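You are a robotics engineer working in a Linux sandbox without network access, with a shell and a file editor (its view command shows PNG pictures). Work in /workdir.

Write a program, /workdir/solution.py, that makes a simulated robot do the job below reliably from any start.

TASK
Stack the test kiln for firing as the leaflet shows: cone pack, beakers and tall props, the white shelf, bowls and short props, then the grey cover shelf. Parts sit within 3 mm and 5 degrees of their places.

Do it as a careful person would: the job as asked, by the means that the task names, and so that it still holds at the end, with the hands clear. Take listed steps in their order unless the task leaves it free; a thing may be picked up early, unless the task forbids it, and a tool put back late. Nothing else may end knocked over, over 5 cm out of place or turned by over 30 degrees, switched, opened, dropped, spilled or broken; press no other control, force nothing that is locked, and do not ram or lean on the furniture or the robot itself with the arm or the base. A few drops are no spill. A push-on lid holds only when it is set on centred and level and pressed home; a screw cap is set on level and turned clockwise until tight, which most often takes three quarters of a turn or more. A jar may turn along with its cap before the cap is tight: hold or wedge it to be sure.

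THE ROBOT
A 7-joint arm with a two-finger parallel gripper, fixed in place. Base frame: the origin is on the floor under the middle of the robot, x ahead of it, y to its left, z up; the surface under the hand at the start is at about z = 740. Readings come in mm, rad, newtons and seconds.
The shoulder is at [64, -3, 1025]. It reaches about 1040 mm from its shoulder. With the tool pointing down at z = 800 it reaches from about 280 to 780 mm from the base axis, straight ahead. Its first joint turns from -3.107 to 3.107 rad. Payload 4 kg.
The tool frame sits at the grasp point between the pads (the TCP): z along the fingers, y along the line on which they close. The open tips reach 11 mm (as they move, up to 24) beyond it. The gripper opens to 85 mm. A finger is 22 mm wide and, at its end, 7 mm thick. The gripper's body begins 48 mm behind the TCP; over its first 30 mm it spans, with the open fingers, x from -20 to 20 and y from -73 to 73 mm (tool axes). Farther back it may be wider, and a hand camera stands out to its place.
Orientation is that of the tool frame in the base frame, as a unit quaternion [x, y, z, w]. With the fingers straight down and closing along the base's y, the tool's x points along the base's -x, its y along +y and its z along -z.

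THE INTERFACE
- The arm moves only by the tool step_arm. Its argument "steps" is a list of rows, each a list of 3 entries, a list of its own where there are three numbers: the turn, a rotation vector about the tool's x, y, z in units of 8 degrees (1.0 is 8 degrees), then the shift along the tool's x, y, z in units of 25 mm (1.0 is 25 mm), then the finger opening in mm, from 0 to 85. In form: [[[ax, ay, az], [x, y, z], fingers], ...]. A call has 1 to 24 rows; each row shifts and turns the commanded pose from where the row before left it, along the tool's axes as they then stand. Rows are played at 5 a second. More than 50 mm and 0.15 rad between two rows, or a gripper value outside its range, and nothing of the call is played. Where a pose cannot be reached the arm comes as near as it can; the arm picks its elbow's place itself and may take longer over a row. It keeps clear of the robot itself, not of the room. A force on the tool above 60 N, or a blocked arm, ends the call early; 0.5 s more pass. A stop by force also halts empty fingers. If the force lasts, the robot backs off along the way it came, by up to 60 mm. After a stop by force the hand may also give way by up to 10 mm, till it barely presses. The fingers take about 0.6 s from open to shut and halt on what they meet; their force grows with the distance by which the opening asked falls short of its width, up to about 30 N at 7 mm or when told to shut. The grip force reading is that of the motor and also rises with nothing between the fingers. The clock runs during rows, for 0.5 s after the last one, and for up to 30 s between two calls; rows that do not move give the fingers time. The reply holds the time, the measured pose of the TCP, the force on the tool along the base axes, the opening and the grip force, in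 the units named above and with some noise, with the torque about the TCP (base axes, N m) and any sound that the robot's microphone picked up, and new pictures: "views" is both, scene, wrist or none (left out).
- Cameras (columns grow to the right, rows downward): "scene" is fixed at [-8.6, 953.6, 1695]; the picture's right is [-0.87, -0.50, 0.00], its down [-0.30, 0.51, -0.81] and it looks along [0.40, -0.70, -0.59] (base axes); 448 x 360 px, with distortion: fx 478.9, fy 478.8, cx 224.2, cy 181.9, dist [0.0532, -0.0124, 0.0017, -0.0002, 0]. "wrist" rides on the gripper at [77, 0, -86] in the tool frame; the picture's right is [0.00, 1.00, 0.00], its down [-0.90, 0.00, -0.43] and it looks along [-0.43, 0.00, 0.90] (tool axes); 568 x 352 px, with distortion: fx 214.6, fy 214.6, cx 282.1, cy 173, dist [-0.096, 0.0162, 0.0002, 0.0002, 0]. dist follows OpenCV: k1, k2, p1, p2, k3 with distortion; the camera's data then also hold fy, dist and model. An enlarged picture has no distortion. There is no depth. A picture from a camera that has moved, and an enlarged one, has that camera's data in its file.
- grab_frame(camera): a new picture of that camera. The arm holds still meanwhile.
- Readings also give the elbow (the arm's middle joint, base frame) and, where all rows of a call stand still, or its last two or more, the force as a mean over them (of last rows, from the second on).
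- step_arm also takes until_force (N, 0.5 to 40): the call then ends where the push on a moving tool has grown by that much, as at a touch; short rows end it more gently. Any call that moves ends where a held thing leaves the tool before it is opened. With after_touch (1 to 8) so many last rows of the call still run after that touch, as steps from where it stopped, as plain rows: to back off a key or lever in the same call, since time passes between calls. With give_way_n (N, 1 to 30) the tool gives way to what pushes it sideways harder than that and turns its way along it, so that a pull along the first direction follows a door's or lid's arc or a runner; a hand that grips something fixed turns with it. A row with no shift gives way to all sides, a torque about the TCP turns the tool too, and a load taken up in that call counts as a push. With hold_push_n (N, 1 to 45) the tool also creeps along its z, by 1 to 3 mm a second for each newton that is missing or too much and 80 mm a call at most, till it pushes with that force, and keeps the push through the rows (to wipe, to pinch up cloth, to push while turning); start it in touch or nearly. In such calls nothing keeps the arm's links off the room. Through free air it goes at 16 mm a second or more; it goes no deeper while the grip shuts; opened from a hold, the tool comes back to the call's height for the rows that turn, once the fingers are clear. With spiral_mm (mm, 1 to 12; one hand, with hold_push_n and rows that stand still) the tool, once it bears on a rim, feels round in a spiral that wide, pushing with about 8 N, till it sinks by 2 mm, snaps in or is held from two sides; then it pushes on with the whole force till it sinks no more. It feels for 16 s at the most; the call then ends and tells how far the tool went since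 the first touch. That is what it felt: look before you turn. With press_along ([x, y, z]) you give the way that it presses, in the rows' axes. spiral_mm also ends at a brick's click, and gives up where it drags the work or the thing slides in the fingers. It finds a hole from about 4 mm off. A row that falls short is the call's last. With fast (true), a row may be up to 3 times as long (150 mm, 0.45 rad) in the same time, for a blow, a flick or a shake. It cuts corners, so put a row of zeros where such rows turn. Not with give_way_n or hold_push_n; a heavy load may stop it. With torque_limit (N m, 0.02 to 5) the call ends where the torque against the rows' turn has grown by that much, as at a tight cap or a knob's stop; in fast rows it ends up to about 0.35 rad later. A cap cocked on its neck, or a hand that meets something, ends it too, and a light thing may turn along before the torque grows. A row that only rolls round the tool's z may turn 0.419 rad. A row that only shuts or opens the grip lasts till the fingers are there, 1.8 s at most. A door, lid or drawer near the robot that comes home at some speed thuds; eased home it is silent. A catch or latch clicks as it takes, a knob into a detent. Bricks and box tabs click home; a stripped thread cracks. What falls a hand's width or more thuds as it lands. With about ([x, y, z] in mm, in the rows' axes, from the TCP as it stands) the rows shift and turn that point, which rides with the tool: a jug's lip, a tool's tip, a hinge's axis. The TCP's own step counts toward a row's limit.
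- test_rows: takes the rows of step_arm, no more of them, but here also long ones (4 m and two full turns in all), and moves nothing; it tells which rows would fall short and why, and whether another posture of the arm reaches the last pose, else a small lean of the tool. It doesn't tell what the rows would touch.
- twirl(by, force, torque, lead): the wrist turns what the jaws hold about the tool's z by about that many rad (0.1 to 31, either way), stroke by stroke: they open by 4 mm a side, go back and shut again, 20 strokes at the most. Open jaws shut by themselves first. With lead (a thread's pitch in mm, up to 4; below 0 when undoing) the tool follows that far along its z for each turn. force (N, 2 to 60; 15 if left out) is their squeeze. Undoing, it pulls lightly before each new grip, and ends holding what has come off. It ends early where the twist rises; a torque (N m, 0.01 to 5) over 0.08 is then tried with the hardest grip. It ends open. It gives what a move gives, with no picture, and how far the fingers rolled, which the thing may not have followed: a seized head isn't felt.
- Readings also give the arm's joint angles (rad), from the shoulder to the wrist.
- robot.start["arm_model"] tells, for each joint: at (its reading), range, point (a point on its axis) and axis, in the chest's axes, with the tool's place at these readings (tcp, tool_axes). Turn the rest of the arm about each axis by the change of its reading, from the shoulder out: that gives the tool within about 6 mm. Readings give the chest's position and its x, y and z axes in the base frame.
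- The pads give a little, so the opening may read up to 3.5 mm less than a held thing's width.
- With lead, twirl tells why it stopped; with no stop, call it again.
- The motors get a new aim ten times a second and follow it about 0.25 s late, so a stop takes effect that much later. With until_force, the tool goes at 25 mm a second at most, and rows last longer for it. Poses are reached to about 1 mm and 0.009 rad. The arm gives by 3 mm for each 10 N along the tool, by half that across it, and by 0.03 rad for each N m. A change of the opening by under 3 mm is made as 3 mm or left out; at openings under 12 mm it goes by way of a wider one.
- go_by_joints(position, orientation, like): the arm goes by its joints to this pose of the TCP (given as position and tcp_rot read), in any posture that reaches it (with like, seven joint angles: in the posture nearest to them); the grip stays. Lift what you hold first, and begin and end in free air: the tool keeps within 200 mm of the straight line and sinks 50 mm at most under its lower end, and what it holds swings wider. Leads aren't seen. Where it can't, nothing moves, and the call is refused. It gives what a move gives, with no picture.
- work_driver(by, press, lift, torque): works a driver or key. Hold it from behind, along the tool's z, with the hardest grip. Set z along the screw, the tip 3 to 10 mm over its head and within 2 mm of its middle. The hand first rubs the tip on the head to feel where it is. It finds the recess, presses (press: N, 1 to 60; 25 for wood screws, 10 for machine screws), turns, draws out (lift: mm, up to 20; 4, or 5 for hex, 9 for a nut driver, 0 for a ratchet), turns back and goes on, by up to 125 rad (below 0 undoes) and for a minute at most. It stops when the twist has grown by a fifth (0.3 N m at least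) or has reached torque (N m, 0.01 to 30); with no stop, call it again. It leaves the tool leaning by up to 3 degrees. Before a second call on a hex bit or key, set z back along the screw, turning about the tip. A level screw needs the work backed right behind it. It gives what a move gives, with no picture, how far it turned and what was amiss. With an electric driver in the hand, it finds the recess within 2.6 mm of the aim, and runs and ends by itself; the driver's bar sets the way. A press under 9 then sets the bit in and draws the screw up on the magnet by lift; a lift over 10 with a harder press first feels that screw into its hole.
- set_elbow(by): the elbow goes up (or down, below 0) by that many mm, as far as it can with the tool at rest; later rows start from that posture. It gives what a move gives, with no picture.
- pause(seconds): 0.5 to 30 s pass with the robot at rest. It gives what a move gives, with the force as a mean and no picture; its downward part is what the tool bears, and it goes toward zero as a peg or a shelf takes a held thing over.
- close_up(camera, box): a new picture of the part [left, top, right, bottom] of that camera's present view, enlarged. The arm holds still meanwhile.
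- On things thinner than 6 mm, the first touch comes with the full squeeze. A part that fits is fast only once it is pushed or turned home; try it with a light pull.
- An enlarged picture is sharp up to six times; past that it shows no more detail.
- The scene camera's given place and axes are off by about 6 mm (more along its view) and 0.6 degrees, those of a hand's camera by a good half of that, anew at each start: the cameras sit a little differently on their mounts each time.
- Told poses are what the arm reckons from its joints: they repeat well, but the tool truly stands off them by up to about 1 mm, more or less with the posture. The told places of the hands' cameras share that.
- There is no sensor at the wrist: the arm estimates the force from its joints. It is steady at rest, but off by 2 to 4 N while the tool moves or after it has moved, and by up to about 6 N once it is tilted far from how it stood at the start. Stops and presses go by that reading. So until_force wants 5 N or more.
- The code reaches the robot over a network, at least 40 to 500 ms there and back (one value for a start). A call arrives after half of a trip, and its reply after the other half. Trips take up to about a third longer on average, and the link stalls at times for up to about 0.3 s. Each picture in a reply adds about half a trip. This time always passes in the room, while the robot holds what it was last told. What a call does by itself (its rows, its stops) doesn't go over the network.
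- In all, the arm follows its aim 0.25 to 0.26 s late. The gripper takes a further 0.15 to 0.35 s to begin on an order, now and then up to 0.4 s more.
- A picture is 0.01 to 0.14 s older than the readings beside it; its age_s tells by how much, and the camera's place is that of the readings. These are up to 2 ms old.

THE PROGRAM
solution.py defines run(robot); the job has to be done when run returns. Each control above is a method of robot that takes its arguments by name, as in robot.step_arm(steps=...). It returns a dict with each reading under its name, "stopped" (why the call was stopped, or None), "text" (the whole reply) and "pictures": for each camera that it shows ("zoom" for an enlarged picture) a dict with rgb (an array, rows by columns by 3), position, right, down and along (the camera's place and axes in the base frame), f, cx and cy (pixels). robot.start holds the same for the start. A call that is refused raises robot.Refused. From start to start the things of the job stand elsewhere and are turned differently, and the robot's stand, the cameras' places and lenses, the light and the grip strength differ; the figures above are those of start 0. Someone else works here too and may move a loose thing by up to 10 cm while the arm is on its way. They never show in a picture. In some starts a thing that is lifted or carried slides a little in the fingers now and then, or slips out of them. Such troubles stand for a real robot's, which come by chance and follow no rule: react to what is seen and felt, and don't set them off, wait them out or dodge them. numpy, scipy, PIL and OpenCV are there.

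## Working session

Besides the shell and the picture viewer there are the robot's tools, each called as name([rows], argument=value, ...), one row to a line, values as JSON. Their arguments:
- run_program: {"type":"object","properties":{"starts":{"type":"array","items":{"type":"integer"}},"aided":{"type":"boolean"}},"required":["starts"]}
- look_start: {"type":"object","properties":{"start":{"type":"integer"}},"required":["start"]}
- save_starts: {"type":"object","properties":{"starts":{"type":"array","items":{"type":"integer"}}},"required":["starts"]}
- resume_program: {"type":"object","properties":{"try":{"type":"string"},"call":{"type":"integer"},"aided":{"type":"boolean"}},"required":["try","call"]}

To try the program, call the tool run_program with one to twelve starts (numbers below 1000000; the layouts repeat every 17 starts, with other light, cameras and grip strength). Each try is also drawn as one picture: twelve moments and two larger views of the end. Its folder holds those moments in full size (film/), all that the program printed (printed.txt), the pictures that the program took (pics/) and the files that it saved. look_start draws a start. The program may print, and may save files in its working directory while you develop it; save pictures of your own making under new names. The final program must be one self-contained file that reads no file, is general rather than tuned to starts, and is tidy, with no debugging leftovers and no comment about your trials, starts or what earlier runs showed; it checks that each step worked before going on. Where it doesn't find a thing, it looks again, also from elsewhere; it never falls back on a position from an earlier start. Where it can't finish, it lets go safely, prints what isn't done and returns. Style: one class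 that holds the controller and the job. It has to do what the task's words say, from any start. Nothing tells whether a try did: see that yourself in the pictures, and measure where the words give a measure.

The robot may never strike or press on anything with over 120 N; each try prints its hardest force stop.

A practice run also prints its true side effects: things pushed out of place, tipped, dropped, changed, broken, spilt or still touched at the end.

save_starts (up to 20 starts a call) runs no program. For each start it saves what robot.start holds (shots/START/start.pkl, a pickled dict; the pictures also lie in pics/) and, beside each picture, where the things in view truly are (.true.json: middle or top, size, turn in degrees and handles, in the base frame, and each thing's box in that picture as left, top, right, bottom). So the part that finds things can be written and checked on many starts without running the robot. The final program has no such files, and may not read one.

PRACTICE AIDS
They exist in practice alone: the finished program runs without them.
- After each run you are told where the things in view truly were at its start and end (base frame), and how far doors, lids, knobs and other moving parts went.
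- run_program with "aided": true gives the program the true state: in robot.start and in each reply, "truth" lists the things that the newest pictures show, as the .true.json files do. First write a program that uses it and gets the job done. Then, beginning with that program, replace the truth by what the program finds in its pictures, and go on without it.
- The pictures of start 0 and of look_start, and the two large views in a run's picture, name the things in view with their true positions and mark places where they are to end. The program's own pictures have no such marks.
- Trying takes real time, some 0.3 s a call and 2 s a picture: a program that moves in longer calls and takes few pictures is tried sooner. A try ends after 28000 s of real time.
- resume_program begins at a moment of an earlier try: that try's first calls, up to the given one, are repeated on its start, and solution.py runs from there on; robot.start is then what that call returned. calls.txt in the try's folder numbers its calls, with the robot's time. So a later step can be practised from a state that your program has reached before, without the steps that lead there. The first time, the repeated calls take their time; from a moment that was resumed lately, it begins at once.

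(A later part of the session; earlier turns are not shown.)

```bash
cd /workdir; cat dev/job.py
```

```text
    # ---- keeping track of the parts ----

    @staticmethod
    def upright(thing):
        return thing.turn[2, 2] > 0.99

    def span(self, thing):
        """The heights of the thing's lowest and highest points."""
        heights = self.models[thing.kind][:, :3] @ thing.turn[2] + thing.point[2]
        return heights.min() - COLLAR_HEIGHT * (KINDS[thing.kind].shape == "shelf"), heights.max()

    def frame(self, thing, margin):
        """Points round the thing that a close look has to take in."""
        kind = KINDS[thing.kind]
        return np.vstack([self.circle(kind.radius + margin, z, count=8)[0] for z in (-margin / 2, kind.height + margin / 2)]) @ thing.turn.T + thing.point

    def on_kiln(self):
        return [thing for thing in self.things if self.apart(self.middle(thing), self.kiln.point) < KILN_RADIUS]

    def covered(self, thing):
        """Whether a shelf of the stack lies over the thing."""
        return any(KINDS[other.kind].shape == "shelf" and other.point[2] > max(thing.point[2], self.kiln.point[2]) + 40
                   and self.apart(other.point, self.middle(thing)) < KINDS[other.kind].radius for other in self.things)

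    def forget(self, thing):
        self.things = [other for other in self.things if other is not thing]

    def update(self, thing, views, reach, doubtful=False):
        """Measures the thing anew in these pictures; tells whether it is there, or None if they do not show its place.
        A doubtful thing may be the other way round and, if it has fallen, lie at any height and tilt."""
        guesses, loose, posts = [thing], doubtful and not self.upright(thing), self.obstacles(thing)
        if self.covered(thing) or self.likeness(thing, views, posts)[1][0] < 0.2:
            return None
        if doubtful and "prop" not in thing.kind:
            on_end = KINDS[thing.kind].shape == "round" and abs(thing.turn[2, 2]) > 0.8
            guesses.append(self.shifted(thing, np.pi * np.eye(6)[3 if on_end else 5], self.middle(thing)))
        fit, moved = (self.best_fit(guesses, views, posts, shift, loose) for shift in (0, reach))
        if moved.likeness > fit.likeness + 0.06:
            fit = moved
        self.note('update', fit, thing) #DEV
        if fit.likeness < GOOD_FIT:
            return False
        thing.point, thing.turn = fit.point, fit.turn
        return True

    def view_from(self, point, side, height, points=None, back=0):
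        """A picture of the point from this height over it, this far to its left and this far toward the robot,
        or from as much higher as is safe."""
        outward = self.azimuth(point)
        eye = point + height * UP + side * self.heading(outward + np.pi / 2) - back * self.heading(outward)
        options = np.array([(lift, yaw * DEG, lean * DEG, roll * DEG) for lift in (0, 30, 60, 100, 150)
                            for yaw in (0, -70, 70) for lean in (-12, 0, 14, 28) for roll in (-20, 0, 20)])
        poses = np.array([self.eye_pose(eye + lift * UP, outward + yaw, lean, roll) for lift, yaw, lean, roll in options])
        turns = self.turn_of(poses)
        eyes = poses[:, :3] + turns @ self.eye
        right, down, along = self.eye_axes @ np.einsum("nij,ni->jn", turns, point - eyes)
        costs = ((right / along / 1.2) ** 2 + ((down / along + 0.15) / 0.6) ** 2 + np.linalg.norm(eyes - eye, axis=1) / 80
                 + options[:, 1:] ** 2 @ [0.3, 0.5, 1.0] + 100 * ~self.reachable(poses)
                 + 10 * np.maximum(25 - self.clearance(poses, self.moving_shape()), 0))
        self.travel(poses[costs.argmin()])
        return self.look(points)

    def neighbours_unmoved(self, point, busy):
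        """Whether the things round this point still stand where they did, as far as a wide picture shows them."""
        view, posts = self.look(), self.cylinders(self.in_hand()) if self.held else self.cylinders(busy)
        shifts = np.mgrid[-2:3:2, -2:3:2, :1].reshape(3, -1).T
        for thing in self.things:
            if thing is not busy and not thing.doubted and not self.covered(thing) and np.linalg.norm(thing.point - point) < 170:
                others = [self.obstacles(thing), posts]
                share, seen = self.likeness(thing, [view], np.vstack(others), shifts, 2.0)
                self.note('neighbour', thing, (share.max(), seen.mean())) #DEV
                if seen.mean() > 0.35 and share.max() < 0.4:
                    thing.doubted = True
                    return False
        return True

    def inspect(self, thing):
        """Measures the thing from two sides, with its height and tilt if it has fallen, or searches for it if it is not
        there; tells whether it was."""
        self.opening = 85.0
        height = 330 if KINDS[thing.kind].shape == "shelf" else 200
        views = [self.view_from(self.middle(thing), side, height, self.frame(thing, 16)) for side in (70, -70)]
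        thing.inspected = self.update(thing, views, 9, doubtful=True) is not False
        if not thing.inspected:
            self.refuted.append(thing)
            self.search(thing)
        return thing.inspected

    def review(self, views):
        """Checks the known things against wide pictures."""
        for thing in sorted(self.things, key=lambda thing: -thing.point[2]):
            before = thing.point, thing.turn
            there = self.update(thing, views, 6)
            if there is False:
                self.forget(thing)
            elif np.linalg.norm(thing.point - before[0]) < 4.5:
                thing.point, thing.turn = before
            else:
                thing.place, thing.inspected = None, False

    def survey(self):
        """Looks over the whole table, and again from other places while parts are missing; tells whether all are found."""
        for spots, height in SURVEYS:
            views = []
            for x, y in spots:
                self.travel(self.eye_pose(self.kiln.point + self.kiln.turn @ (x, y, height), 0.0, 14 * DEG))
                self.opening = 85.0
                views.append(self.look())
            self.review(views)
            self.find_parts(views)
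            if not self.missing():
                return True
        return False

    def search(self, thing):
        """Looks for a thing that is not where it was."""
        self.forget(thing)
        self.rise(max(0, self.table + 200 - self.pose()[2]), 25)
        self.opening = 85.0
        views = [self.view_from(thing.point, side, 340) for side in (90, -90)]
        self.review(views)
        self.find_parts(views, FAIR_FIT)
        if self.missing():
            self.survey()

    # ---- grips ----

    def grips(self, name, turning):
        """The ways to hold a part, as hand poses in its own frame: from above, or also from the side to turn it over.
        Grips of one family are alike but for the part's symmetry."""
        kind, grips = KINDS[name], []
        leans = np.arange(-180, 180, 7.5) if turning else np.arange(-10, 56, 2.5 if kind.shape == "shelf" else 5)
        for lean in leans * DEG:
            fingers = np.array([np.sin(lean), 0, -np.cos(lean)])
            if kind.shape == "round":
                holds = [(0.62 * kind.height, 4), (0.62 * kind.height, 10)] if turning else [(kind.height - kind.hold, kind.hold)]
                grips += [(height * UP + fingers * depth, yaw, lean, 2 * kind.radius, 16, (lean, depth), (depth < 5) / 2)
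                          for height, depth in holds for yaw in np.arange(0, 360, 10) * DEG]
            elif kind.shape == "pack":
                for yaw, width in zip(np.arange(4) * np.pi / 2, PACK_SIZE[[1, 0, 1, 0]]):
                    grips += [(np.array([ahead * np.sin(lean), 0, 2.5 + 11 * abs(np.sin(lean))]), yaw, lean, width, 16,
                               (lean, yaw, ahead), (width == PACK_SIZE[0]) / 2 + (5 - ahead) / 10) for ahead in (5, -1)]
            elif 0 <= lean < 42 * DEG:
                depth = max(2, 13 - 22 * np.sin(lean))
                sunk = 22 * np.cos(lean) + (depth + 22 * np.sin(lean)) * np.tan(lean)
                inner = 4.7 + min(3, (32.4 - sunk) / 2)
                for side, front in ((0, inner + sunk), (np.pi, -inner)):
                    tips = np.array([front - 11 * np.cos(lean), 0, kind.height - depth - 11 * np.sin(lean)])
                    grips += [(tips, yaw + side, lean, SPOKE_WIDTH, 7, (lean, side), 0) for yaw in THIRDS]
        return [Record(pose=np.array([*self.spin(yaw) @ (tips - self.tip(width) * np.array([np.sin(lean), 0, -np.cos(lean)])), yaw, 0, lean]),
                       width=width, opening=width + play, family=family, cost=cost)
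                for tips, yaw, lean, width, play, family, cost in grips]

    def on(self, place, poses):
        """Hand poses given in the frame of a thing or a place, in the base frame."""
        return self.pose_of(poses[..., :3] @ place.turn.T + place.point, place.turn @ self.turn_of(poses))

    def grip_costs(self, grips, place, thing):
        """How awkward each grip is on the thing when it is at this place; infinite where it cannot be done."""
        poses = self.on(place, np.array([grip.pose for grip in grips]))
        headroom = 30 if KINDS[thing.kind].shape == "shelf" else 60
        possible = ((abs(poses[:, 4]) < 0.45) & (abs(poses[:, 5]) < 1.2)
                    & self.reachable(poses, thing) & self.reachable(self.raised(poses, headroom), thing))
        ground = self.span(place)[0]
        gaps = np.full(len(grips), -1.0)
        for width, opening in {(grip.width, grip.opening) for grip in grips}:
            these = possible & np.array([grip.width == width for grip in grips])
            these[these] = self.lowest(poses[these], self.hand_shape(width)) > ground + 1.2
            if these.any():
                gaps[these] = self.clearance(poses[these], self.hand_shape(opening), thing, max(ground, place.point[2] * self.upright(place)))
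        twist = abs(poses[:, 3] - self.azimuth(poses))
        strain = np.maximum(np.linalg.norm(self.wrist(poses), axis=1) - self.stretch(None)[1] + 20, 0) / 40
        costs = 0.5 * twist**2 + 8 * poses[:, 4] ** 2 + 2 * poses[:, 5] ** 2 + strain + 6 * np.exp(-np.maximum(gaps, 0) / 4)
        return np.where(gaps > 1, costs, np.inf)

    def choose_grip(self, thing, place, origin=None):
        """The best grip to take the thing by, and the grip of its family that it is set down by."""
        origin = origin or thing
        grips = self.grips(thing.kind, min(origin.turn[2, 2], place.turn[2, 2]) < 0.8)
        taking, setting = self.grip_costs(grips, origin, thing), self.grip_costs(grips, place, thing)
        best = {}
        for index in np.argsort(-setting):
            best[grips[index].family] = index
        costs = taking + [setting[best[grip.family]] + grip.cost for grip in grips]
        if np.isinf(costs.min()):
            return None
        grip = grips[costs.argmin()]
        return Record(taking=grip, setting=grips[best[grip.family]], cost=costs.min())

    def spare_spots(self, thing):
        """Spots on the open table with room for the thing, the best first."""
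        posts = self.obstacles(thing)
        spots = np.vstack([self.shoulder + reach * self.heading(np.arange(-70, 71, 5) * DEG) for reach in range(400, 660, 50)])
        spots[:, 2] = self.table
        radius = KINDS[thing.kind].radius
        spots = spots[(spots[:, 0] > self.kiln.point[0] - TABLE_FRONT + 70 + radius) & (abs(spots[:, 1] - self.kiln.point[1]) < 560)]
        room = (np.linalg.norm(spots[:, None, :2] - posts[:, :2], axis=-1) - posts[:, 3]).min(1) - radius
        merit = np.minimum(room, 70 if self.upright(thing) else 130) - 0.03 * np.linalg.norm(spots - thing.point, axis=1)
        spots = self.peaks(np.where(room > 15, merit, -np.inf), spots, -np.inf, 90, 5)
        if KINDS[thing.kind].shape == "shelf":
            empty = [np.array(rest[:3]) for rest in self.rests if all(
                self.apart(other.point, rest) > radius + KINDS[other.kind].radius for other in self.things if other is not thing)]
            spots = empty + [spot + COLLAR_HEIGHT * UP for spot in spots]
        return spots

    def spare_place(self, thing):
        """Where and how to set the thing down so that it gets nearer to being put in its place: standing if that can
        be done, else lying so that it can be stood up next."""
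        yaws = np.arange(0, 360, 30) * DEG if KINDS[thing.kind].shape != "round" else [0.0]
        spots, place = self.spare_spots(thing), next(place for place in self.places if place.kind == thing.kind)
        for lying in (False, True)[:1 + (thing.turn[2, 2] < 0.8)]:
            for spot in spots:
                standing = [Record(kind=thing.kind, point=spot, turn=self.spin(yaw)) for yaw in yaws]
                steps = [(step, [place]) for step in standing]
                if lying:
                    steps = [(self.resting(thing.kind, spot, *posture), standing[::3]) for posture in self.postures(thing.kind, True)[:24:3]]
                options = []
                for step, goals in steps:
                    there = self.choose_grip(thing, step)
                    onward = [self.choose_grip(thing, goal, step) for goal in goals if there]
                    options += [(there.cost + plan.cost, step) for plan in onward if plan]
                    if there and not lying and not any(onward):
                        options.append((there.cost + 20, step))
                if options:
                    return min(options, key=lambda option: option[0])[1]
        return None

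    def gets_boxed_in(self, thing):
        """Whether the stack, by the time the part is due, would leave the hand too little room at it."""
        top = max(place.point[2] for place in self.places if place.kind == thing.kind) + 55
        grips = self.grips(thing.kind, False)
        now = self.grip_costs(grips, thing, thing).min()
        self.rests.append((*self.kiln.point[:2], top, KINDS["white shelf"].radius))
        later = self.grip_costs(grips, thing, thing).min()
        self.rests.pop()
        return later > now + 1.2

    # ---- moving one part ----

    def approach(self, thing, place):
        """Brings the open hand just over the thing and aims it by a close look; gives the grips to use, or None."""
        for _ in range(3):
            plan = self.choose_grip(thing, place)
            if plan is None:
                return None
            grip = plan.taking
            aim = self.on(thing, grip.pose)
            height = self.span(thing)[1] + 9 - self.lowest(aim[None], self.hand_shape(grip.opening))[0]
            self.opening = min(self.opening, grip.opening)
            if not self.travel(self.raised(aim, height)):
                return None
            self.fingers(grip.opening)
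            if self.update(thing, [self.look(self.frame(thing, 10))], 6) is False or not self.neighbours_unmoved(thing.point, thing):
                self.search(thing)
                return None
            if self.near(self.on(thing, grip.pose), aim, 6, 0.12) and np.isfinite(self.grip_costs([grip], thing, thing)[0]):
                plan.height = height
                return plan
        return None

    def take(self, thing, plan):
        """Grips the thing and lifts it off; tells whether it is in the hand."""
        grip = plan.taking
        if self.descend(self.on(thing, grip.pose), plan.height - 3):
            self.fingers(0.0)
            self.note('shut', thing) #DEV
            if abs(self.reading["width"] - grip.width + 1) < 4:
                turn = self.measured_turn()
                point = turn.T @ (thing.point - self.reading["position"])
                self.held = Record(thing=thing, width=self.reading["width"], turn=self.turn_of(grip.pose).T, point=point)
                self.held.point[1] = 0.0
                if KINDS[thing.kind].shape == "shelf" and abs(thing.point[2] - self.table - REST_HEIGHT) < 4 and len(self.rests) < 2:
                    self.rests.append((*thing.point, REST_RADIUS))
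                thing.place = None
                self.rise(20, 8)
                return True
            self.fingers(grip.opening)
        self.rise(plan.height + 10)
        self.search(thing)
        return False

    def in_hand(self):
        turn = self.measured_turn()
        return Record(kind=self.held.thing.kind, point=self.reading["position"] + turn @ self.held.point, turn=turn @ self.held.turn)

    def measure_held(self, steady=False):
        """Looks at how the part sits in the fingers, in which it may have slid or, unless it hangs steady, swung."""
        thing, tcp, turn = self.in_hand(), np.array(self.reading["position"]), self.measured_turn()
        view, posts = self.look(np.vstack([self.frame(thing, 8), self.frame(thing, 8) - 18 * UP])), self.obstacles(self.held.thing)
        ahead, across, _ = turn.T
        level = np.cross(across, UP)
        freedom = np.array([[*8 * UP, 0, 0, 0], [*1.0 * level, 0, 0, 0], [*0.3 * across, 0, 0, 0],
                            [0, 0, 0, *(0.015 if steady else 0.04) * across], [0, 0, 0, *0.01 * level], [0, 0, 0, *0.01 * UP]])
        slides = np.arange(-27, 5, 1.5)[:, None] * UP
        fits = []
        for swing in [0] if steady else [0, -1.5, 1.5, -3, 3, -5, 5, -8, 8]:
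            shares = self.likeness(self.shifted(thing, swing * freedom[3], tcp), [view], posts, slides, 1.5)[0]
            for slide in [0 * UP] + self.peaks(shares, slides, 0, 4, 3 if steady else 1):
                fit = self.refine(thing, [view], posts, freedom, tcp, np.array([slide[2] / 8, 0, 0, swing, 0, 0]))
                risen = max(fit.point[2] - thing.point[2] - 1, 0)
                fit.likeness = self.likeness(fit, [view], posts, slack=0.8)[0][0] - 0.02 * abs(swing) - 0.02 * risen
                fits.append(fit)
        fit = max(fits, key=lambda fit: fit.likeness)
        self.note('held', fit, thing) #DEV
        if fit.likeness > 0.5:
            self.held.point, self.held.turn = turn.T @ (fit.point - tcp), turn.T @ fit.turn

    def set_down(self, place, plan):
        """Sets the held part down at the place and lets go; tells whether it got there."""
        thing = self.held.thing
        wanted = self.turn_of(self.on(place, plan.setting.pose)) @ self.turn_of(plan.taking.pose).T

        def goal():
            turn = wanted @ self.held.turn.T
            return self.pose_of(place.point - 0.3 * UP - turn @ self.held.point, turn)

        if not self.travel(self.raised(goal(), 30)) or not self.neighbours_unmoved(place.point, thing):
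            return False
        hanging = KINDS[thing.kind].shape == "round" and self.upright(thing) and self.upright(place)
        for steady in (hanging, False, False):
            self.measure_held(steady)
            self.descend(goal(), 12)
            self.note('down', self.in_hand(), place) #DEV
            if not self.holds():
                return False
            if self.pose()[2] < goal()[2] + 2.5:
                break
            self.rise(100 if hanging else 30)
        else:
            return False
        self.fingers(plan.setting.opening)
        self.held = None
        thing.point, thing.turn = place.point, wanted
        self.rise(self.span(thing)[1] + 22 - self.lowest(self.pose()[None], self.hand_shape(self.opening))[0], 12)
        return True

    def let_go(self):
        """Puts what the hand still holds back where it came from, or else straight down."""
        if self.holds():
            thing = self.held.thing
            turn = thing.turn @ self.held.turn.T
            goal = self.pose_of(thing.point - turn @ self.held.point, turn)
            if not self.travel(self.raised(goal, 30)):
                goal = self.raised(self.pose(), self.table - self.span(self.in_hand())[0])
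            self.descend(goal, min(12, self.pose()[2] - goal[2]))
        self.fingers(min(self.held.width + 14, 85))
        self.forget(self.held.thing)
        self.held = None
        self.rise(max(60, self.table + 200 - self.pose()[2]), 20)

    def offset(self, thing, place):
        """How far the thing is from the place, as a share of what is allowed."""
        shape, swing = KINDS[thing.kind].shape, place.turn.T @ thing.turn
        period = {"round": 1e-9, "pack": 2 * np.pi, "shelf": 120 * DEG}[shape]
        yaw = (np.arctan2(swing[1, 0], swing[0, 0]) + period / 2) % period - period / 2
        tilt = np.arccos(np.clip(swing[2, 2], -1, 1))
        return max(np.linalg.norm(thing.point - place.point) / 3, np.hypot(yaw, tilt) / (5 * DEG))

    def carry(self, thing, place):
        """Moves the thing to the place, and sees afterward where it is."""
        self.note('carry', thing, place) #DEV
        self.begun = True
        plan, stood = self.approach(thing, place), self.upright(thing)
        if plan is None or not self.take(thing, plan):
            return
        if not self.set_down(place, plan):
            self.let_go()
            self.survey()
            return
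        thing.inspected = stood and self.upright(thing)
        if self.update(thing, [self.look(self.frame(thing, 12))], 9) is False:
            self.forget(thing)
            self.survey()

    # ---- the job ----

    def lay_out(self):
        """The places of all parts, in the order in which they are filled."""
        shelf = KINDS["tall prop"].height
        upper = shelf + KINDS["white shelf"].height
        polar = ([(0, 0, 0)] + [(BEAKER_CIRCLE, a, 0) for a in BEAKER_PLACES.values()] + [(COLLAR_CIRCLE, a, 0) for a in THIRDS]
                 + [(0, 0, shelf)] + [(BOWL_CIRCLE, a + 60 * DEG, upper) for a in THIRDS] + [(COLLAR_CIRCLE, a, upper) for a in THIRDS]
                 + [(0, 0, upper + KINDS["short prop"].height)])
        for name, (radius, bearing, z) in zip(PARTS, polar):
            point = self.kiln.point + self.kiln.turn @ (radius * self.heading(np.float64(bearing)) + z * UP)
            turn = self.kiln.turn @ self.spin(-np.pi / 2 * (name == "cone pack"))
            self.places.append(Record(kind=name, point=point, turn=turn, stage=z + (name != "cone pack"), tries=0))

    def open_places(self):
        """The places still to be filled. A part counts as placed when it is well within the tolerance, or just
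        within it after several tries."""
        for place in self.places:
            for thing in self.things:
                if (thing.kind == place.kind and thing.place is None and not self.covered(thing)
                        and self.offset(thing, place) < (0.65 if place.tries < 3 else 0.9)):
                    thing.place = place
        return [place for place in self.places if not any(thing.place is place for thing in self.things)]

    def target(self, place):
        """The place as it is aimed at: what stands on the white shelf goes by where that shelf has come to lie."""
        shelf = next(thing for thing in self.things if thing.kind == "white shelf")
        if shelf.place is None or place.point[2] < shelf.point[2] + 5:
            return place
        yaw = np.arctan2(*(shelf.place.turn.T @ shelf.turn)[1::-1, 0])
        moved = shelf.point + self.spin((yaw + 60 * DEG) % (120 * DEG) - 60 * DEG) @ (place.point - shelf.place.point)
        share = 0.5 if place.kind == "bowl" else 1.0
        return Record(kind=place.kind, point=place.point + share * (moved - place.point) * [1, 1, 0], turn=place.turn)

    def check_stack(self):
        """Looks into the stack from three sides; tells whether all that was placed and can be seen is still in its place."""
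        placed = [thing for thing in self.things if thing.place]
        points = np.vstack([self.circle(115, z, self.kiln.point, 12)[0] for z in (0, max(self.span(thing)[1] for thing in placed) - self.kiln.point[2])])
        self.opening = 85.0
        views = [self.view_from(self.kiln.point, side, 290, points, back) for side, back in ((240, 0), (0, 220), (-240, 0))]
        sound = True
        for thing in placed:
            if self.covered(thing):
                share, seen = self.coloured_share(thing, views)
                self.note('covered', thing, (share, seen)) #DEV
                if seen > 0.03 and share < 0.5 and not thing.doubted:
                    thing.place, thing.doubted, sound = None, True, False
            elif self.update(thing, views, 6) is False:
                self.forget(thing)
                sound = False
            elif self.offset(thing, thing.place) > 0.9:
                thing.place, sound = None, False
        self.find_parts(views, FAIR_FIT)
        return sound

    def in_the_way(self, due, place):
        """The highest part on the kiln that has to come off before the due one can go to this place, if any."""
        def blocks(thing):
            if thing.place:
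                return thing.place.stage > place.stage
            return thing.kind != place.kind or self.apart(self.middle(thing), place.point) < 65

        blocking = [thing for thing in self.on_kiln() if thing is not due and blocks(thing)]
        return max(blocking, key=lambda thing: self.span(thing)[1], default=None)

    def put_aside(self, thing):
        """A move of the thing to the open table or, where the hand has no room at it, of one of its neighbours."""
        def gap(other):
            return self.apart(self.middle(other), self.middle(thing)) - KINDS[other.kind].radius

        beside = [other for other in self.things if other is not thing and gap(other) < 130
                  and abs(self.span(other)[0] - self.span(thing)[0]) < 40 and (other.place is None or other.point[2] > thing.point[2] - 25)]
        for other in [thing, *sorted(beside, key=gap)]:
            spare = self.spare_place(other)
            if spare:
                return other, spare
        return thing, None

    def next_move(self, place):
        """The part to move next and where to, for this place to be filled."""
        loose = [thing for thing in self.things if thing.place is None]
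        due = min((thing for thing in loose if thing.kind == place.kind),
                  key=lambda thing: (max(self.apart(thing.point, self.kiln.point), KILN_RADIUS), self.apart(thing.point, place.point)))
        blocking = self.in_the_way(due, place)
        if blocking:
            return self.put_aside(blocking)
        for thing in loose:
            if thing.kind != place.kind and KINDS[thing.kind].shape == "round" and self.upright(thing) and self.gets_boxed_in(thing):
                spare = self.spare_place(thing)
                if spare:
                    return thing, spare
        if due.turn[2, 2] < 0.8 or self.choose_grip(due, self.target(place)) is None:
            return self.put_aside(due)
        place.tries += 1
        return due, self.target(place)

    def stack(self):
        """Fills the places in their order; gives the reason if it cannot go on."""
        if not self.measure_kiln():
            return "the kiln was not found"
        self.lay_out()
        for _ in range(80):
            if self.missing() and not self.survey():
                return "not found: " + ", ".join(self.missing())
            if not all(thing.inspected or self.inspect(thing) for thing in self.things):
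                continue
            waiting = self.open_places()
            if (not waiting or KINDS[waiting[0].kind].shape == "shelf") and not self.check_stack():
                continue
            if not waiting:
                return None
            thing, goal = self.next_move(waiting[0])
            if goal is None:
                return f"the hand finds no way to take the {thing.kind}"
            self.carry(thing, goal)
        return "too many tries"

    def run(self):
        try:
            self.unfold()
            trouble = self.stack()
            self.opening = 85.0
            self.unfold()
        except self.robot.Refused as refusal:
            trouble = f"a move was refused ({refusal})"
            if self.held:
                self.let_go()
        if trouble:
            undone = [place.kind for place in self.open_places()] if self.places else PARTS
            print(f"Not finished: {trouble}. Not in place: {', '.join(undone)}.")
        else:
            print("The kiln is stacked.")


def run(robot):
    KilnStacker(robot).run()
```

```bash
cd /workdir; grep -n "short prop\|CARRY" runs/023_start80/log.txt | head -80; ls runs/023_start80; cat dev/off.py dev/spy.py
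```

```text
13:  30 admit True short prop [794.7  33.6 740.1] tilt 0 yaw 0 like 0.96/3.0
16:  30 admit True short prop [ 620.1 -272.2  740.1] tilt 0 yaw 0 like 0.98/3.0
17:  30 admit True short prop [ 528.1 -225.6  740.1] tilt 0 yaw 0 like 0.98/3.0
25:34 t=65.8 CARRY short prop [794.7  33.6 740.1] tilt 0 yaw 0 -> [557.9 417.8 740.1] tilt 0
26:  37 update approach short prop like 0.88/1.0 moved [0.5 0.3 0. ] turned [0. 0. 0.] | fit-true [2.1 0.9 0.1] tilt 0 yaw 10.0
37:  56 update survey short prop like 0.97/5.1 moved [-0.2 -0.4  0. ] turned [0. 0. 0.] | fit-true [ 0.9 -0.5  0.1] tilt 0 yaw -27.0
38:  56 update survey short prop like 0.99/4.6 moved [-0.2 -0.4  0. ] turned [0. 0. 0.] | fit-true [0.9 0.1 0.1] tilt 0 yaw -30.0
43:  56 admit True short prop [802.9  36.8 753.1] tilt 90 yaw 112 like 0.96/3.0
44:  56 admit False short prop [802.9  36.8 753.1] tilt 90 yaw 112 like 0.96/3.0
45:  56 admit False short prop [793.1  63.2 740.1] tilt 0 yaw 0 like 0.59/3.0
46:  56 admit False short prop [793.1  63.2 740.1] tilt 0 yaw 0 like 0.59/3.0
47:  56 admit False short prop [816.4 309.1 792.1] tilt 90 yaw 9 like 0.47/1.8
48:  56 admit False short prop [816.4 309.1 792.1] tilt 90 yaw 9 like 0.47/1.8
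49:  56 admit False short prop [613.4  70.4 813.1] tilt 90 yaw 121 like 0.46/2.9
50:  56 admit False short prop [588.9 -72.7 813.1] tilt 90 yaw 61 like 0.45/2.9
51:  56 admit False short prop [704.3 370.3 792.1] tilt 90 yaw 29 like 0.42/2.5
52:  56 admit False short prop [828.4 309.8 779.1] tilt 0 yaw 0 like 0.41/1.9
53:  56 admit False short prop [828.4 309.8 779.1] tilt 0 yaw 0 like 0.41/1.9
54:  56 admit False short prop [735.1  11.2 813.1] tilt 90 yaw 161 like 0.40/3.0
55:  56 admit False short prop [705.6 239.2 792.1] tilt 90 yaw 17 like 0.38/2.6
57:  56 admit False short prop [596.6  80.1 800.1] tilt 0 yaw 0 like 0.33/2.7
58:  56 admit False short prop [720.6  22.8 800.1] tilt 0 yaw 0 like 0.32/2.5
59:  56 admit False short prop [597.1 -38.9 800.1] tilt 0 yaw 0 like 0.31/2.7
60:  56 admit False short prop [723.1 367.1 779.1] tilt 0 yaw 0 like 0.30/2.5
62:  56 admit False short prop [775.5 297.8 779.1] tilt 0 yaw 0 like 0.09/2.0
63:  60 update inspect short prop like 0.94/2.0 moved [ 0.2  1.1 -1.6] turned [0.3 3.4 0.2] | fit-true [ 1.5 -0.1  0.2] tilt 90 yaw 23.0
64:60 t=117.4 CARRY cone pack [ 596.3 -322.3  740.1] tilt 0 yaw -173 -> [641.7  20.4 800.1] tilt 0
70:74 t=144.3 CARRY blue beaker [396.  -85.6 740.1] tilt 0 yaw 0 -> [577.7  20.4 800.1] tilt 0
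76:89 t=168.7 CARRY yellow beaker [473.   42.9 740.1] tilt 0 yaw 0 -> [673.7  75.9 800.1] tilt 0
82:103 t=191.6 CARRY green beaker [439.4 155.4 740.1] tilt 0 yaw 0 -> [673.7 -35.  800.1] tilt 0
88:117 t=215.2 CARRY tall prop [514.3 156.7 740.1] tilt 0 yaw 0 -> [717.7  20.5 800.1] tilt 0
94:131 t=238.1 CARRY tall prop [460.6 -87.8 740.1] tilt 0 yaw 0 -> [603.7  86.3 800.1] tilt 0
105:  156 update survey short prop like 0.95/3.0 moved [ 0.1 -0.8  0. ] turned [-0.  -0.   0.4] | fit-true [ 1.4 -0.9  0.2] tilt 90 yaw 23.0
106:  156 update survey short prop like 0.99/5.1 moved [-0.  -0.2  0. ] turned [0. 0. 0.] | fit-true [ 1.1 -0.3  0.1] tilt 0 yaw -27.0
107:  156 update survey short prop like 0.99/4.7 moved [-0.1 -0.3  0. ] turned [0. 0. 0.] | fit-true [1.  0.1 0.1] tilt 0 yaw -30.0
129:164 t=299.7 CARRY green beaker [641.7 -38.  800.1] tilt 0 yaw 0 -> [673.7 -35.  800.1] tilt 0
135:178 t=322.3 CARRY tall prop [460.8 -87.2 740.1] tilt 0 yaw 0 -> [603.7  86.3 800.1] tilt 0
141:192 t=344.8 CARRY tall prop [520.7 329.6 740.1] tilt 0 yaw 0 -> [603.7 -45.4 800.1] tilt 0
154:213 t=383.6 CARRY white shelf [758.3 314.8 770.1] tilt 0 yaw 1 -> [641.7  20.4 874.1] tilt 0
160:227 t=407.8 CARRY bowl [ 582.2 -154.6  740.1] tilt 0 yaw 0 -> [676.5  79.7 883.1] tilt 0
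166:242 t=434.5 CARRY bowl [678.1  80.1 883.1] tilt 0 yaw 80 -> [676.5  79.7 883.1] tilt 0
172:256 t=452.8 CARRY bowl [ 408.1 -292.3  740.1] tilt 0 yaw 0 -> [573.5  20.5 883.1] tilt 0
178:270 t=477.6 CARRY bowl [ 621.1 -448.8  740.1] tilt 0 yaw 0 -> [676.3 -39.2 883.1] tilt 0
calls.txt
film
film.png
log.pkl
log.txt
pics
printed.txt
solution.py
import sys,glob,pickle,time
sys.path.insert(0,'/workdir'); sys.path.insert(0,'/workdir/dev')
from sheet import sheet
exec(open('/workdir/dev/all.py').read())
np.set_printoptions(precision=2,suppress=True,linewidth=200)
NAMES={'tall kiln prop':'tall prop','short kiln prop':'short prop','white kiln shelf':'white shelf','grey cover shelf':'grey shelf','small pink bowl':'bowl'}
RUNS=['006','007']+['012_start%d/'%k for k in (1,2,3,7,13,16)]
def load(run):
    L=pickle.load(open(glob.glob(f'/workdir/runs/{run}'+('' if run.endswith('/') else '*/')+'log.pkl')[0],'rb'))
    a=KilnStacker(Record(start=L['start'])); a.mount=L['mount']; a.kiln=L['kiln']; a.table=a.kiln.point[2]-60
    v=fl(L['views'][0]); P=np.vstack([a.circle(r,-60,a.kiln.point)[0] for r in (170,200,230)])[None]; px=a.project(v,P); ok=a.sample(a.unhidden(v),px)[0]>.9
    a.cast=np.median(a.chroma(a.sample(v.rgb,px)[0][ok]),0)
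    a.cast=L.get('cast',a.cast)
    return a,L['views']
def fl(v):
    w=Record(**vars(v)); w.rgb=v.rgb.astype(np.float32); return w
def truth(a,v):
    out=[]
    for t in v.truth:
        n=NAMES.get(t['name'],t['name'])
        if n in KINDS: out.append(Record(kind=n,point=np.array([*t['centre'][:2],t['foot_top_z'][0]+7*('shelf' in n)]),turn=a.spin((t['yaw']+90*('shelf' in n))*DEG),tilt=t['tilt'],done=False))
    return out

def draw(a,v,things,scale=1.5,col=(0,255,0),im=None):
    if im is None: im=cv2.resize(v.rgb[...,::-1].astype(np.uint8),None,fx=scale,fy=scale,interpolation=cv2.INTER_CUBIC)
    for t in things:
        e=a.contour(t,v,a.obstacles(getattr(t,'orig',t))); px=a.project(v,e.points); c=a.sample(a.unhidden(v),px[None])[0]
        for p,w,k in zip(px,e.weight,c):
            if w>0 and k>.5: cv2.circle(im,tuple(np.rint(((p+.5)*scale-.5)*8).astype(int)),6,col,-1,cv2.LINE_AA,3)
    return im


import pickle, time, builtins, traceback
LOG=open('log.txt','w')
def log(*a): builtins.print(*a,file=LOG,flush=True)
NAMES={'tall kiln prop':'tall prop','short kiln prop':'short prop','white kiln shelf':'white shelf','grey cover shelf':'grey shelf','small pink bowl':'bowl'}
np.set_printoptions(precision=1,suppress=True,linewidth=200)
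class Spy:
    def __init__(s,robot): s.r=robot; s.start=robot.start; s.Refused=robot.Refused; s.truth=[]; s.n=0; s.trace=[]
    def __getattr__(s,name):
        def f(**kw):
            r=getattr(s.r,name)(**kw); s.n+=1; s.trace.append((s.n,name,r.get('time_s'),r.get('position'),r.get('tcp_rot'),r.get('joint angles'),r.get('elbow'),r.get('stopped'),kw))
            if r.get('truth') is not None and r.get('pictures'): s.truth=r['truth']
            extra=[l for l in r['text'].split('\n') if not l.startswith(('time_s','position','tcp_rot','wrist_','width','gripper_f','joint','elbow','chest','pictures','mean force','stops so far','stopped in'))]
            if name=='go_by_joints' and s.n>2 or name=='step_arm' and r['joint angles'][5]<-.5: log('   POSTURE',s.n,name,r['joint angles'])
            if name not in('close_up','set_elbow') and (r.get('stopped') or extra): log('   CALL',s.n,name,r.get('time_s'),(r.get('stopped') or '')[:90],extra,r.get('position'),r.get('joint angles'),r.get('width'),r.get('wrist_force'))
            return r
        return f
class Dev(KilnStacker):
    views=[]
    def look(s,points=None):
        v=KilnStacker.look(s,points); import sys
        d=Record(**{k:x for k,x in vars(v).items() if k not in('tone','clear','hue','saturation','colours')}); d.rgb=d.rgb.astype(np.uint8); d.truth=s.robot.truth; d.n=s.robot.n
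        f=sys._getframe(1); f=f.f_back if f.f_code.co_name=='view_from' else f; f=f.f_back if f.f_code.co_name=='<listcomp>' else f
        d.tag=f.f_code.co_name; d.things=[Record(kind=t.kind,point=t.point,turn=t.turn,placed=t.place is not None) for t in s.things]; d.held=s.held and Record(kind=s.held.thing.kind,point=s.held.point,turn=s.held.turn,width=s.held.width); d.rests=list(s.rests)
        s.views.append(d); return v
    def true(s,fit):
        c=[t for t in s.robot.truth if NAMES.get(t['name'],t['name'])==fit.kind]
        if not c: return ''
        m=s.middle(fit)+UP*{'white shelf':0,'grey shelf':-3.5}.get(fit.kind,0); t=min(c,key=lambda t:np.linalg.norm(np.array(t['centre'])-m))
        return f"| fit-true {m-t['centre']} tilt {t['tilt']} yaw {t['yaw']}"
    def note(s,what,a,b=None):
        tilt=lambda t:np.degrees(np.arccos(np.clip(t.turn[2,2],-1,1))); yaw=lambda t:np.degrees(np.arctan2(t.turn[1,0],t.turn[0,0]) if abs(t.turn[2,2])>.8 else np.arctan2(t.turn[1,2],t.turn[0,2]))
        n=s.robot.n; r=s.reading
        if what=='carry': log(f'{n} t={r["time_s"]} CARRY {a.kind} {a.point} tilt {tilt(a):.0f} yaw {yaw(a):.0f} -> {b.point} tilt {tilt(b):.0f}')
        elif what=='admit': log(f'  {n} admit {b} {a.kind} {a.point} tilt {tilt(a):.0f} yaw {yaw(a):.0f} like {a.likeness:.2f}/{a.seen:.1f}')
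        elif what=='sweep':
            d=np.degrees(b[:,5]-a[:,5])
            if d.max()>6: log(f'  {n} sweep {s.held and s.held.thing.kind} lean cut {d.max():.0f} at {np.flatnonzero(d>1)[[0,-1]]} from {a[0,:3]} {np.degrees(a[0,3:])} to {a[-1,:3]} {np.degrees(a[-1,3:])}')
        elif what=='neighbour':
            if b[1]>.3 and b[0]<.65: log(f'  {n} neighbour {a.kind} {a.point} like {b[0]:.2f}/{b[1]:.2f}',s.true(a))
        elif what=='covered':
            if b[1]>.02 and b[0]<.75: log(f'  {n} covered {a.kind} {a.point} share {b[0]:.2f}/{b[1]:.2f}',s.true(a))
        elif what=='shut': log(f'  {n} shut w={r["width"]} hand {np.degrees(s.pose()[3:])} F={r["wrist_force"]}')
        elif what=='down': log(f'  {n} down off {a.point-b.point} F={r["wrist_force"]} hand {np.degrees(s.pose()[3:])} J3={r["joint angles"][2]}')
        else: log(f'  {n} {what} {s.views[-1].tag} {a.kind} like {a.likeness:.2f}/{getattr(a,"seen",0):.1f} moved {a.point-b.point} turned {np.degrees(Rotation.from_matrix(a.turn@b.turn.T).as_rotvec())}',s.true(a))
def run(robot):
    a=Dev(Spy(robot)); t=time.time()
    try: a.run()
    except Exception: log(traceback.format_exc()); raise
    finally:
        pickle.dump(dict(trace=a.robot.trace,views=a.views,mount=a.mount,kiln=a.kiln,cast=a.cast,start={k:v for k,v in robot.start.items()}),open('log.pkl','wb')); log('real',round(time.time()-t),'cpu',round(time.process_time()),'kiln',a.kiln and a.kiln.point)
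```

```bash
cd /workdir; sed -n 25,44p runs/023_start80/log.txt; sed -n 92,105p runs/023_start80/log.txt; sed -n 108,116p runs/023_start80/log.txt
```

```text
34 t=65.8 CARRY short prop [794.7  33.6 740.1] tilt 0 yaw 0 -> [557.9 417.8 740.1] tilt 0
  37 update approach short prop like 0.88/1.0 moved [0.5 0.3 0. ] turned [0. 0. 0.] | fit-true [2.1 0.9 0.1] tilt 0 yaw 10.0
  40 shut w=25.5 hand [ 0.1 -0.   5.3] F=[-0.9, 0.7, 1.1]
   CALL 42 step_arm 80.3 stopped in row 7: the held thing left the tool; the commanded pose is now the measured one [] [760.3, 144.2, 876.7] [0.19, 1.101, -0.051, 0.569, 0.052, 1.384, -0.058] 0.0 [-1.9, -1.6, 1.6]
  56 update survey white shelf like 0.96/3.3 moved [-0. -0.  0.] turned [0. 0. 0.] | fit-true [ 1.3 -0.3  0.6] tilt 0 yaw -89.0
  56 update survey grey shelf like 0.96/3.8 moved [-0.2 -0.1  0. ] turned [0.  0.  0.1] | fit-true [1.7 0.4 0.1] tilt 0 yaw -90.0
  56 update survey cone pack like 0.92/4.4 moved [0.2 0.1 0. ] turned [0.  0.  0.8] | fit-true [ 1.6 -0.3  0.1] tilt 0 yaw -173.0
  56 update survey blue beaker like 0.93/2.9 moved [0.2 0.3 0. ] turned [0. 0. 0.] | fit-true [ 2.2 -0.4  0.1] tilt 0 yaw -134.0
  56 update survey yellow beaker like 0.93/3.5 moved [-0.1 -0.3  0. ] turned [0. 0. 0.] | fit-true [ 1.9 -0.3  0.1] tilt 0 yaw -40.0
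  56 update survey green beaker like 0.95/3.1 moved [-0.1 -0.1  0. ] turned [0. 0. 0.] | fit-true [ 2.3 -0.7  0.1] tilt 0 yaw 5.0
  56 update survey tall prop like 0.98/3.4 moved [-0.1  0.   0. ] turned [0. 0. 0.] | fit-true [1.4 0.2 0.1] tilt 0 yaw 136.0
  56 update survey tall prop like 0.97/5.0 moved [-0.2 -0.1  0. ] turned [0. 0. 0.] | fit-true [1.1 0.6 0.1] tilt 0 yaw 95.0
  56 update survey short prop like 0.97/5.1 moved [-0.2 -0.4  0. ] turned [0. 0. 0.] | fit-true [ 0.9 -0.5  0.1] tilt 0 yaw -27.0
  56 update survey short prop like 0.99/4.6 moved [-0.2 -0.4  0. ] turned [0. 0. 0.] | fit-true [0.9 0.1 0.1] tilt 0 yaw -30.0
  56 update survey tall prop like 0.98/3.4 moved [-0.3  0.   0. ] turned [0. 0. 0.] | fit-true [1.4 0.7 0.1] tilt 0 yaw 83.0
  56 update survey bowl like 0.94/3.6 moved [0.  0.2 0. ] turned [0. 0. 0.] | fit-true [2.1 1.4 0.1] tilt 0 yaw -82.0
  56 update survey bowl like 0.95/2.5 moved [ 0.  -0.2  0. ] turned [0. 0. 0.] | fit-true [3.2 0.5 0.1] tilt 0 yaw 170.0
  56 update survey bowl like 0.94/4.6 moved [-0.1  0.4  0. ] turned [0. 0. 0.] | fit-true [2.1 0.9 0.1] tilt 0 yaw -143.0
  56 admit True short prop [802.9  36.8 753.1] tilt 90 yaw 112 like 0.96/3.0
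  56 admit False short prop [802.9  36.8 753.1] tilt 90 yaw 112 like 0.96/3.0
  128 down off [0.1 0.3 0.3] F=[-2.7, -2.6, 0.8] hand [ 0.1  0.1 -0.2] J3=-0.34
  131 update carry tall prop like 0.86/0.9 moved [ 0.4 -0.   0. ] turned [0. 0. 0.] | fit-true [1.1 0.4 0.1] tilt 0 yaw 75.0
131 t=238.1 CARRY tall prop [460.6 -87.8 740.1] tilt 0 yaw 0 -> [603.7  86.3 800.1] tilt 0
  134 update approach tall prop like 0.95/1.0 moved [0.3 0.3 0. ] turned [0. 0. 0.] | fit-true [1.9 0.5 0.1] tilt 0 yaw 136.0
  137 shut w=24.8 hand [-10.   -0.1   0. ] F=[-1.5, -1.4, 0.6]
  140 neighbour green beaker [674.  -34.6 800.1] like 0.18/1.00 | fit-true [34.   3.4  0.1] tilt 0 yaw -28.0
  156 update survey cone pack like 0.77/5.4 moved [-0.1 -0.5  0. ] turned [0.  0.  0.3] | fit-true [ 1.6 -0.7  0.1] tilt 0 yaw -90.0
  156 update survey blue beaker like 0.77/4.6 moved [-0.  -0.2  0. ] turned [0. 0. 0.] | fit-true [ 2.2 -0.4  0.1] tilt 0 yaw -125.0
  156 update survey yellow beaker like 0.90/5.7 moved [ 0.1 -0.1  0. ] turned [0. 0. 0.] | fit-true [1.3 0.  0.1] tilt 0 yaw -40.0
  156 update survey green beaker like 0.15/5.9 moved [0.8 1.2 0. ] turned [0. 0. 0.] | fit-true [34.8  4.5  0.1] tilt 0 yaw -28.0
  156 update survey tall prop like 0.89/3.0 moved [ 0.2 -0.   0. ] turned [0. 0. 0.] | fit-true [1.3 0.4 0.1] tilt 0 yaw 75.0
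  156 update survey white shelf like 0.96/3.3 moved [ 0.  -0.1  0. ] turned [0.  0.  0.2] | fit-true [ 1.4 -0.4  0.6] tilt 0 yaw -89.0
  156 update survey grey shelf like 0.95/3.8 moved [-0.1  0.1  0. ] turned [ 0.   0.  -0.1] | fit-true [1.8 0.6 0.1] tilt 0 yaw -90.0
  156 update survey short prop like 0.95/3.0 moved [ 0.1 -0.8  0. ] turned [-0.  -0.   0.4] | fit-true [ 1.4 -0.9  0.2] tilt 90 yaw 23.0
  156 update survey tall prop like 0.98/3.5 moved [-0.3 -0.2  0. ] turned [0. 0. 0.] | fit-true [1.4 0.5 0.1] tilt 0 yaw 83.0
  156 update survey bowl like 0.94/3.7 moved [-0.   0.4  0. ] turned [0. 0. 0.] | fit-true [2.  1.6 0.1] tilt 0 yaw -82.0
  156 update survey bowl like 0.95/2.5 moved [-0.1 -0.2  0. ] turned [0. 0. 0.] | fit-true [3.  0.6 0.1] tilt 0 yaw 170.0
  156 update survey bowl like 0.87/4.6 moved [0.  0.3 0. ] turned [0. 0. 0.] | fit-true [2.2 0.7 0.1] tilt 0 yaw -143.0
  156 admit True tall prop [460.3 -87.7 740.1] tilt 0 yaw 0 like 0.98/3.0
  156 admit True green beaker [641.8 -38.3 800.1] tilt 0 yaw 0 like 0.84/3.0
  156 admit False green beaker [641.6 -37.8 800.1] tilt 0 yaw 0 like 0.84/3.0
  156 admit False green beaker [641.7 -37.8 800.1] tilt 0 yaw 0 like 0.84/3.0
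  156 admit False green beaker [641.7 -37.8 800.1] tilt 0 yaw 0 like 0.84/3.0
```

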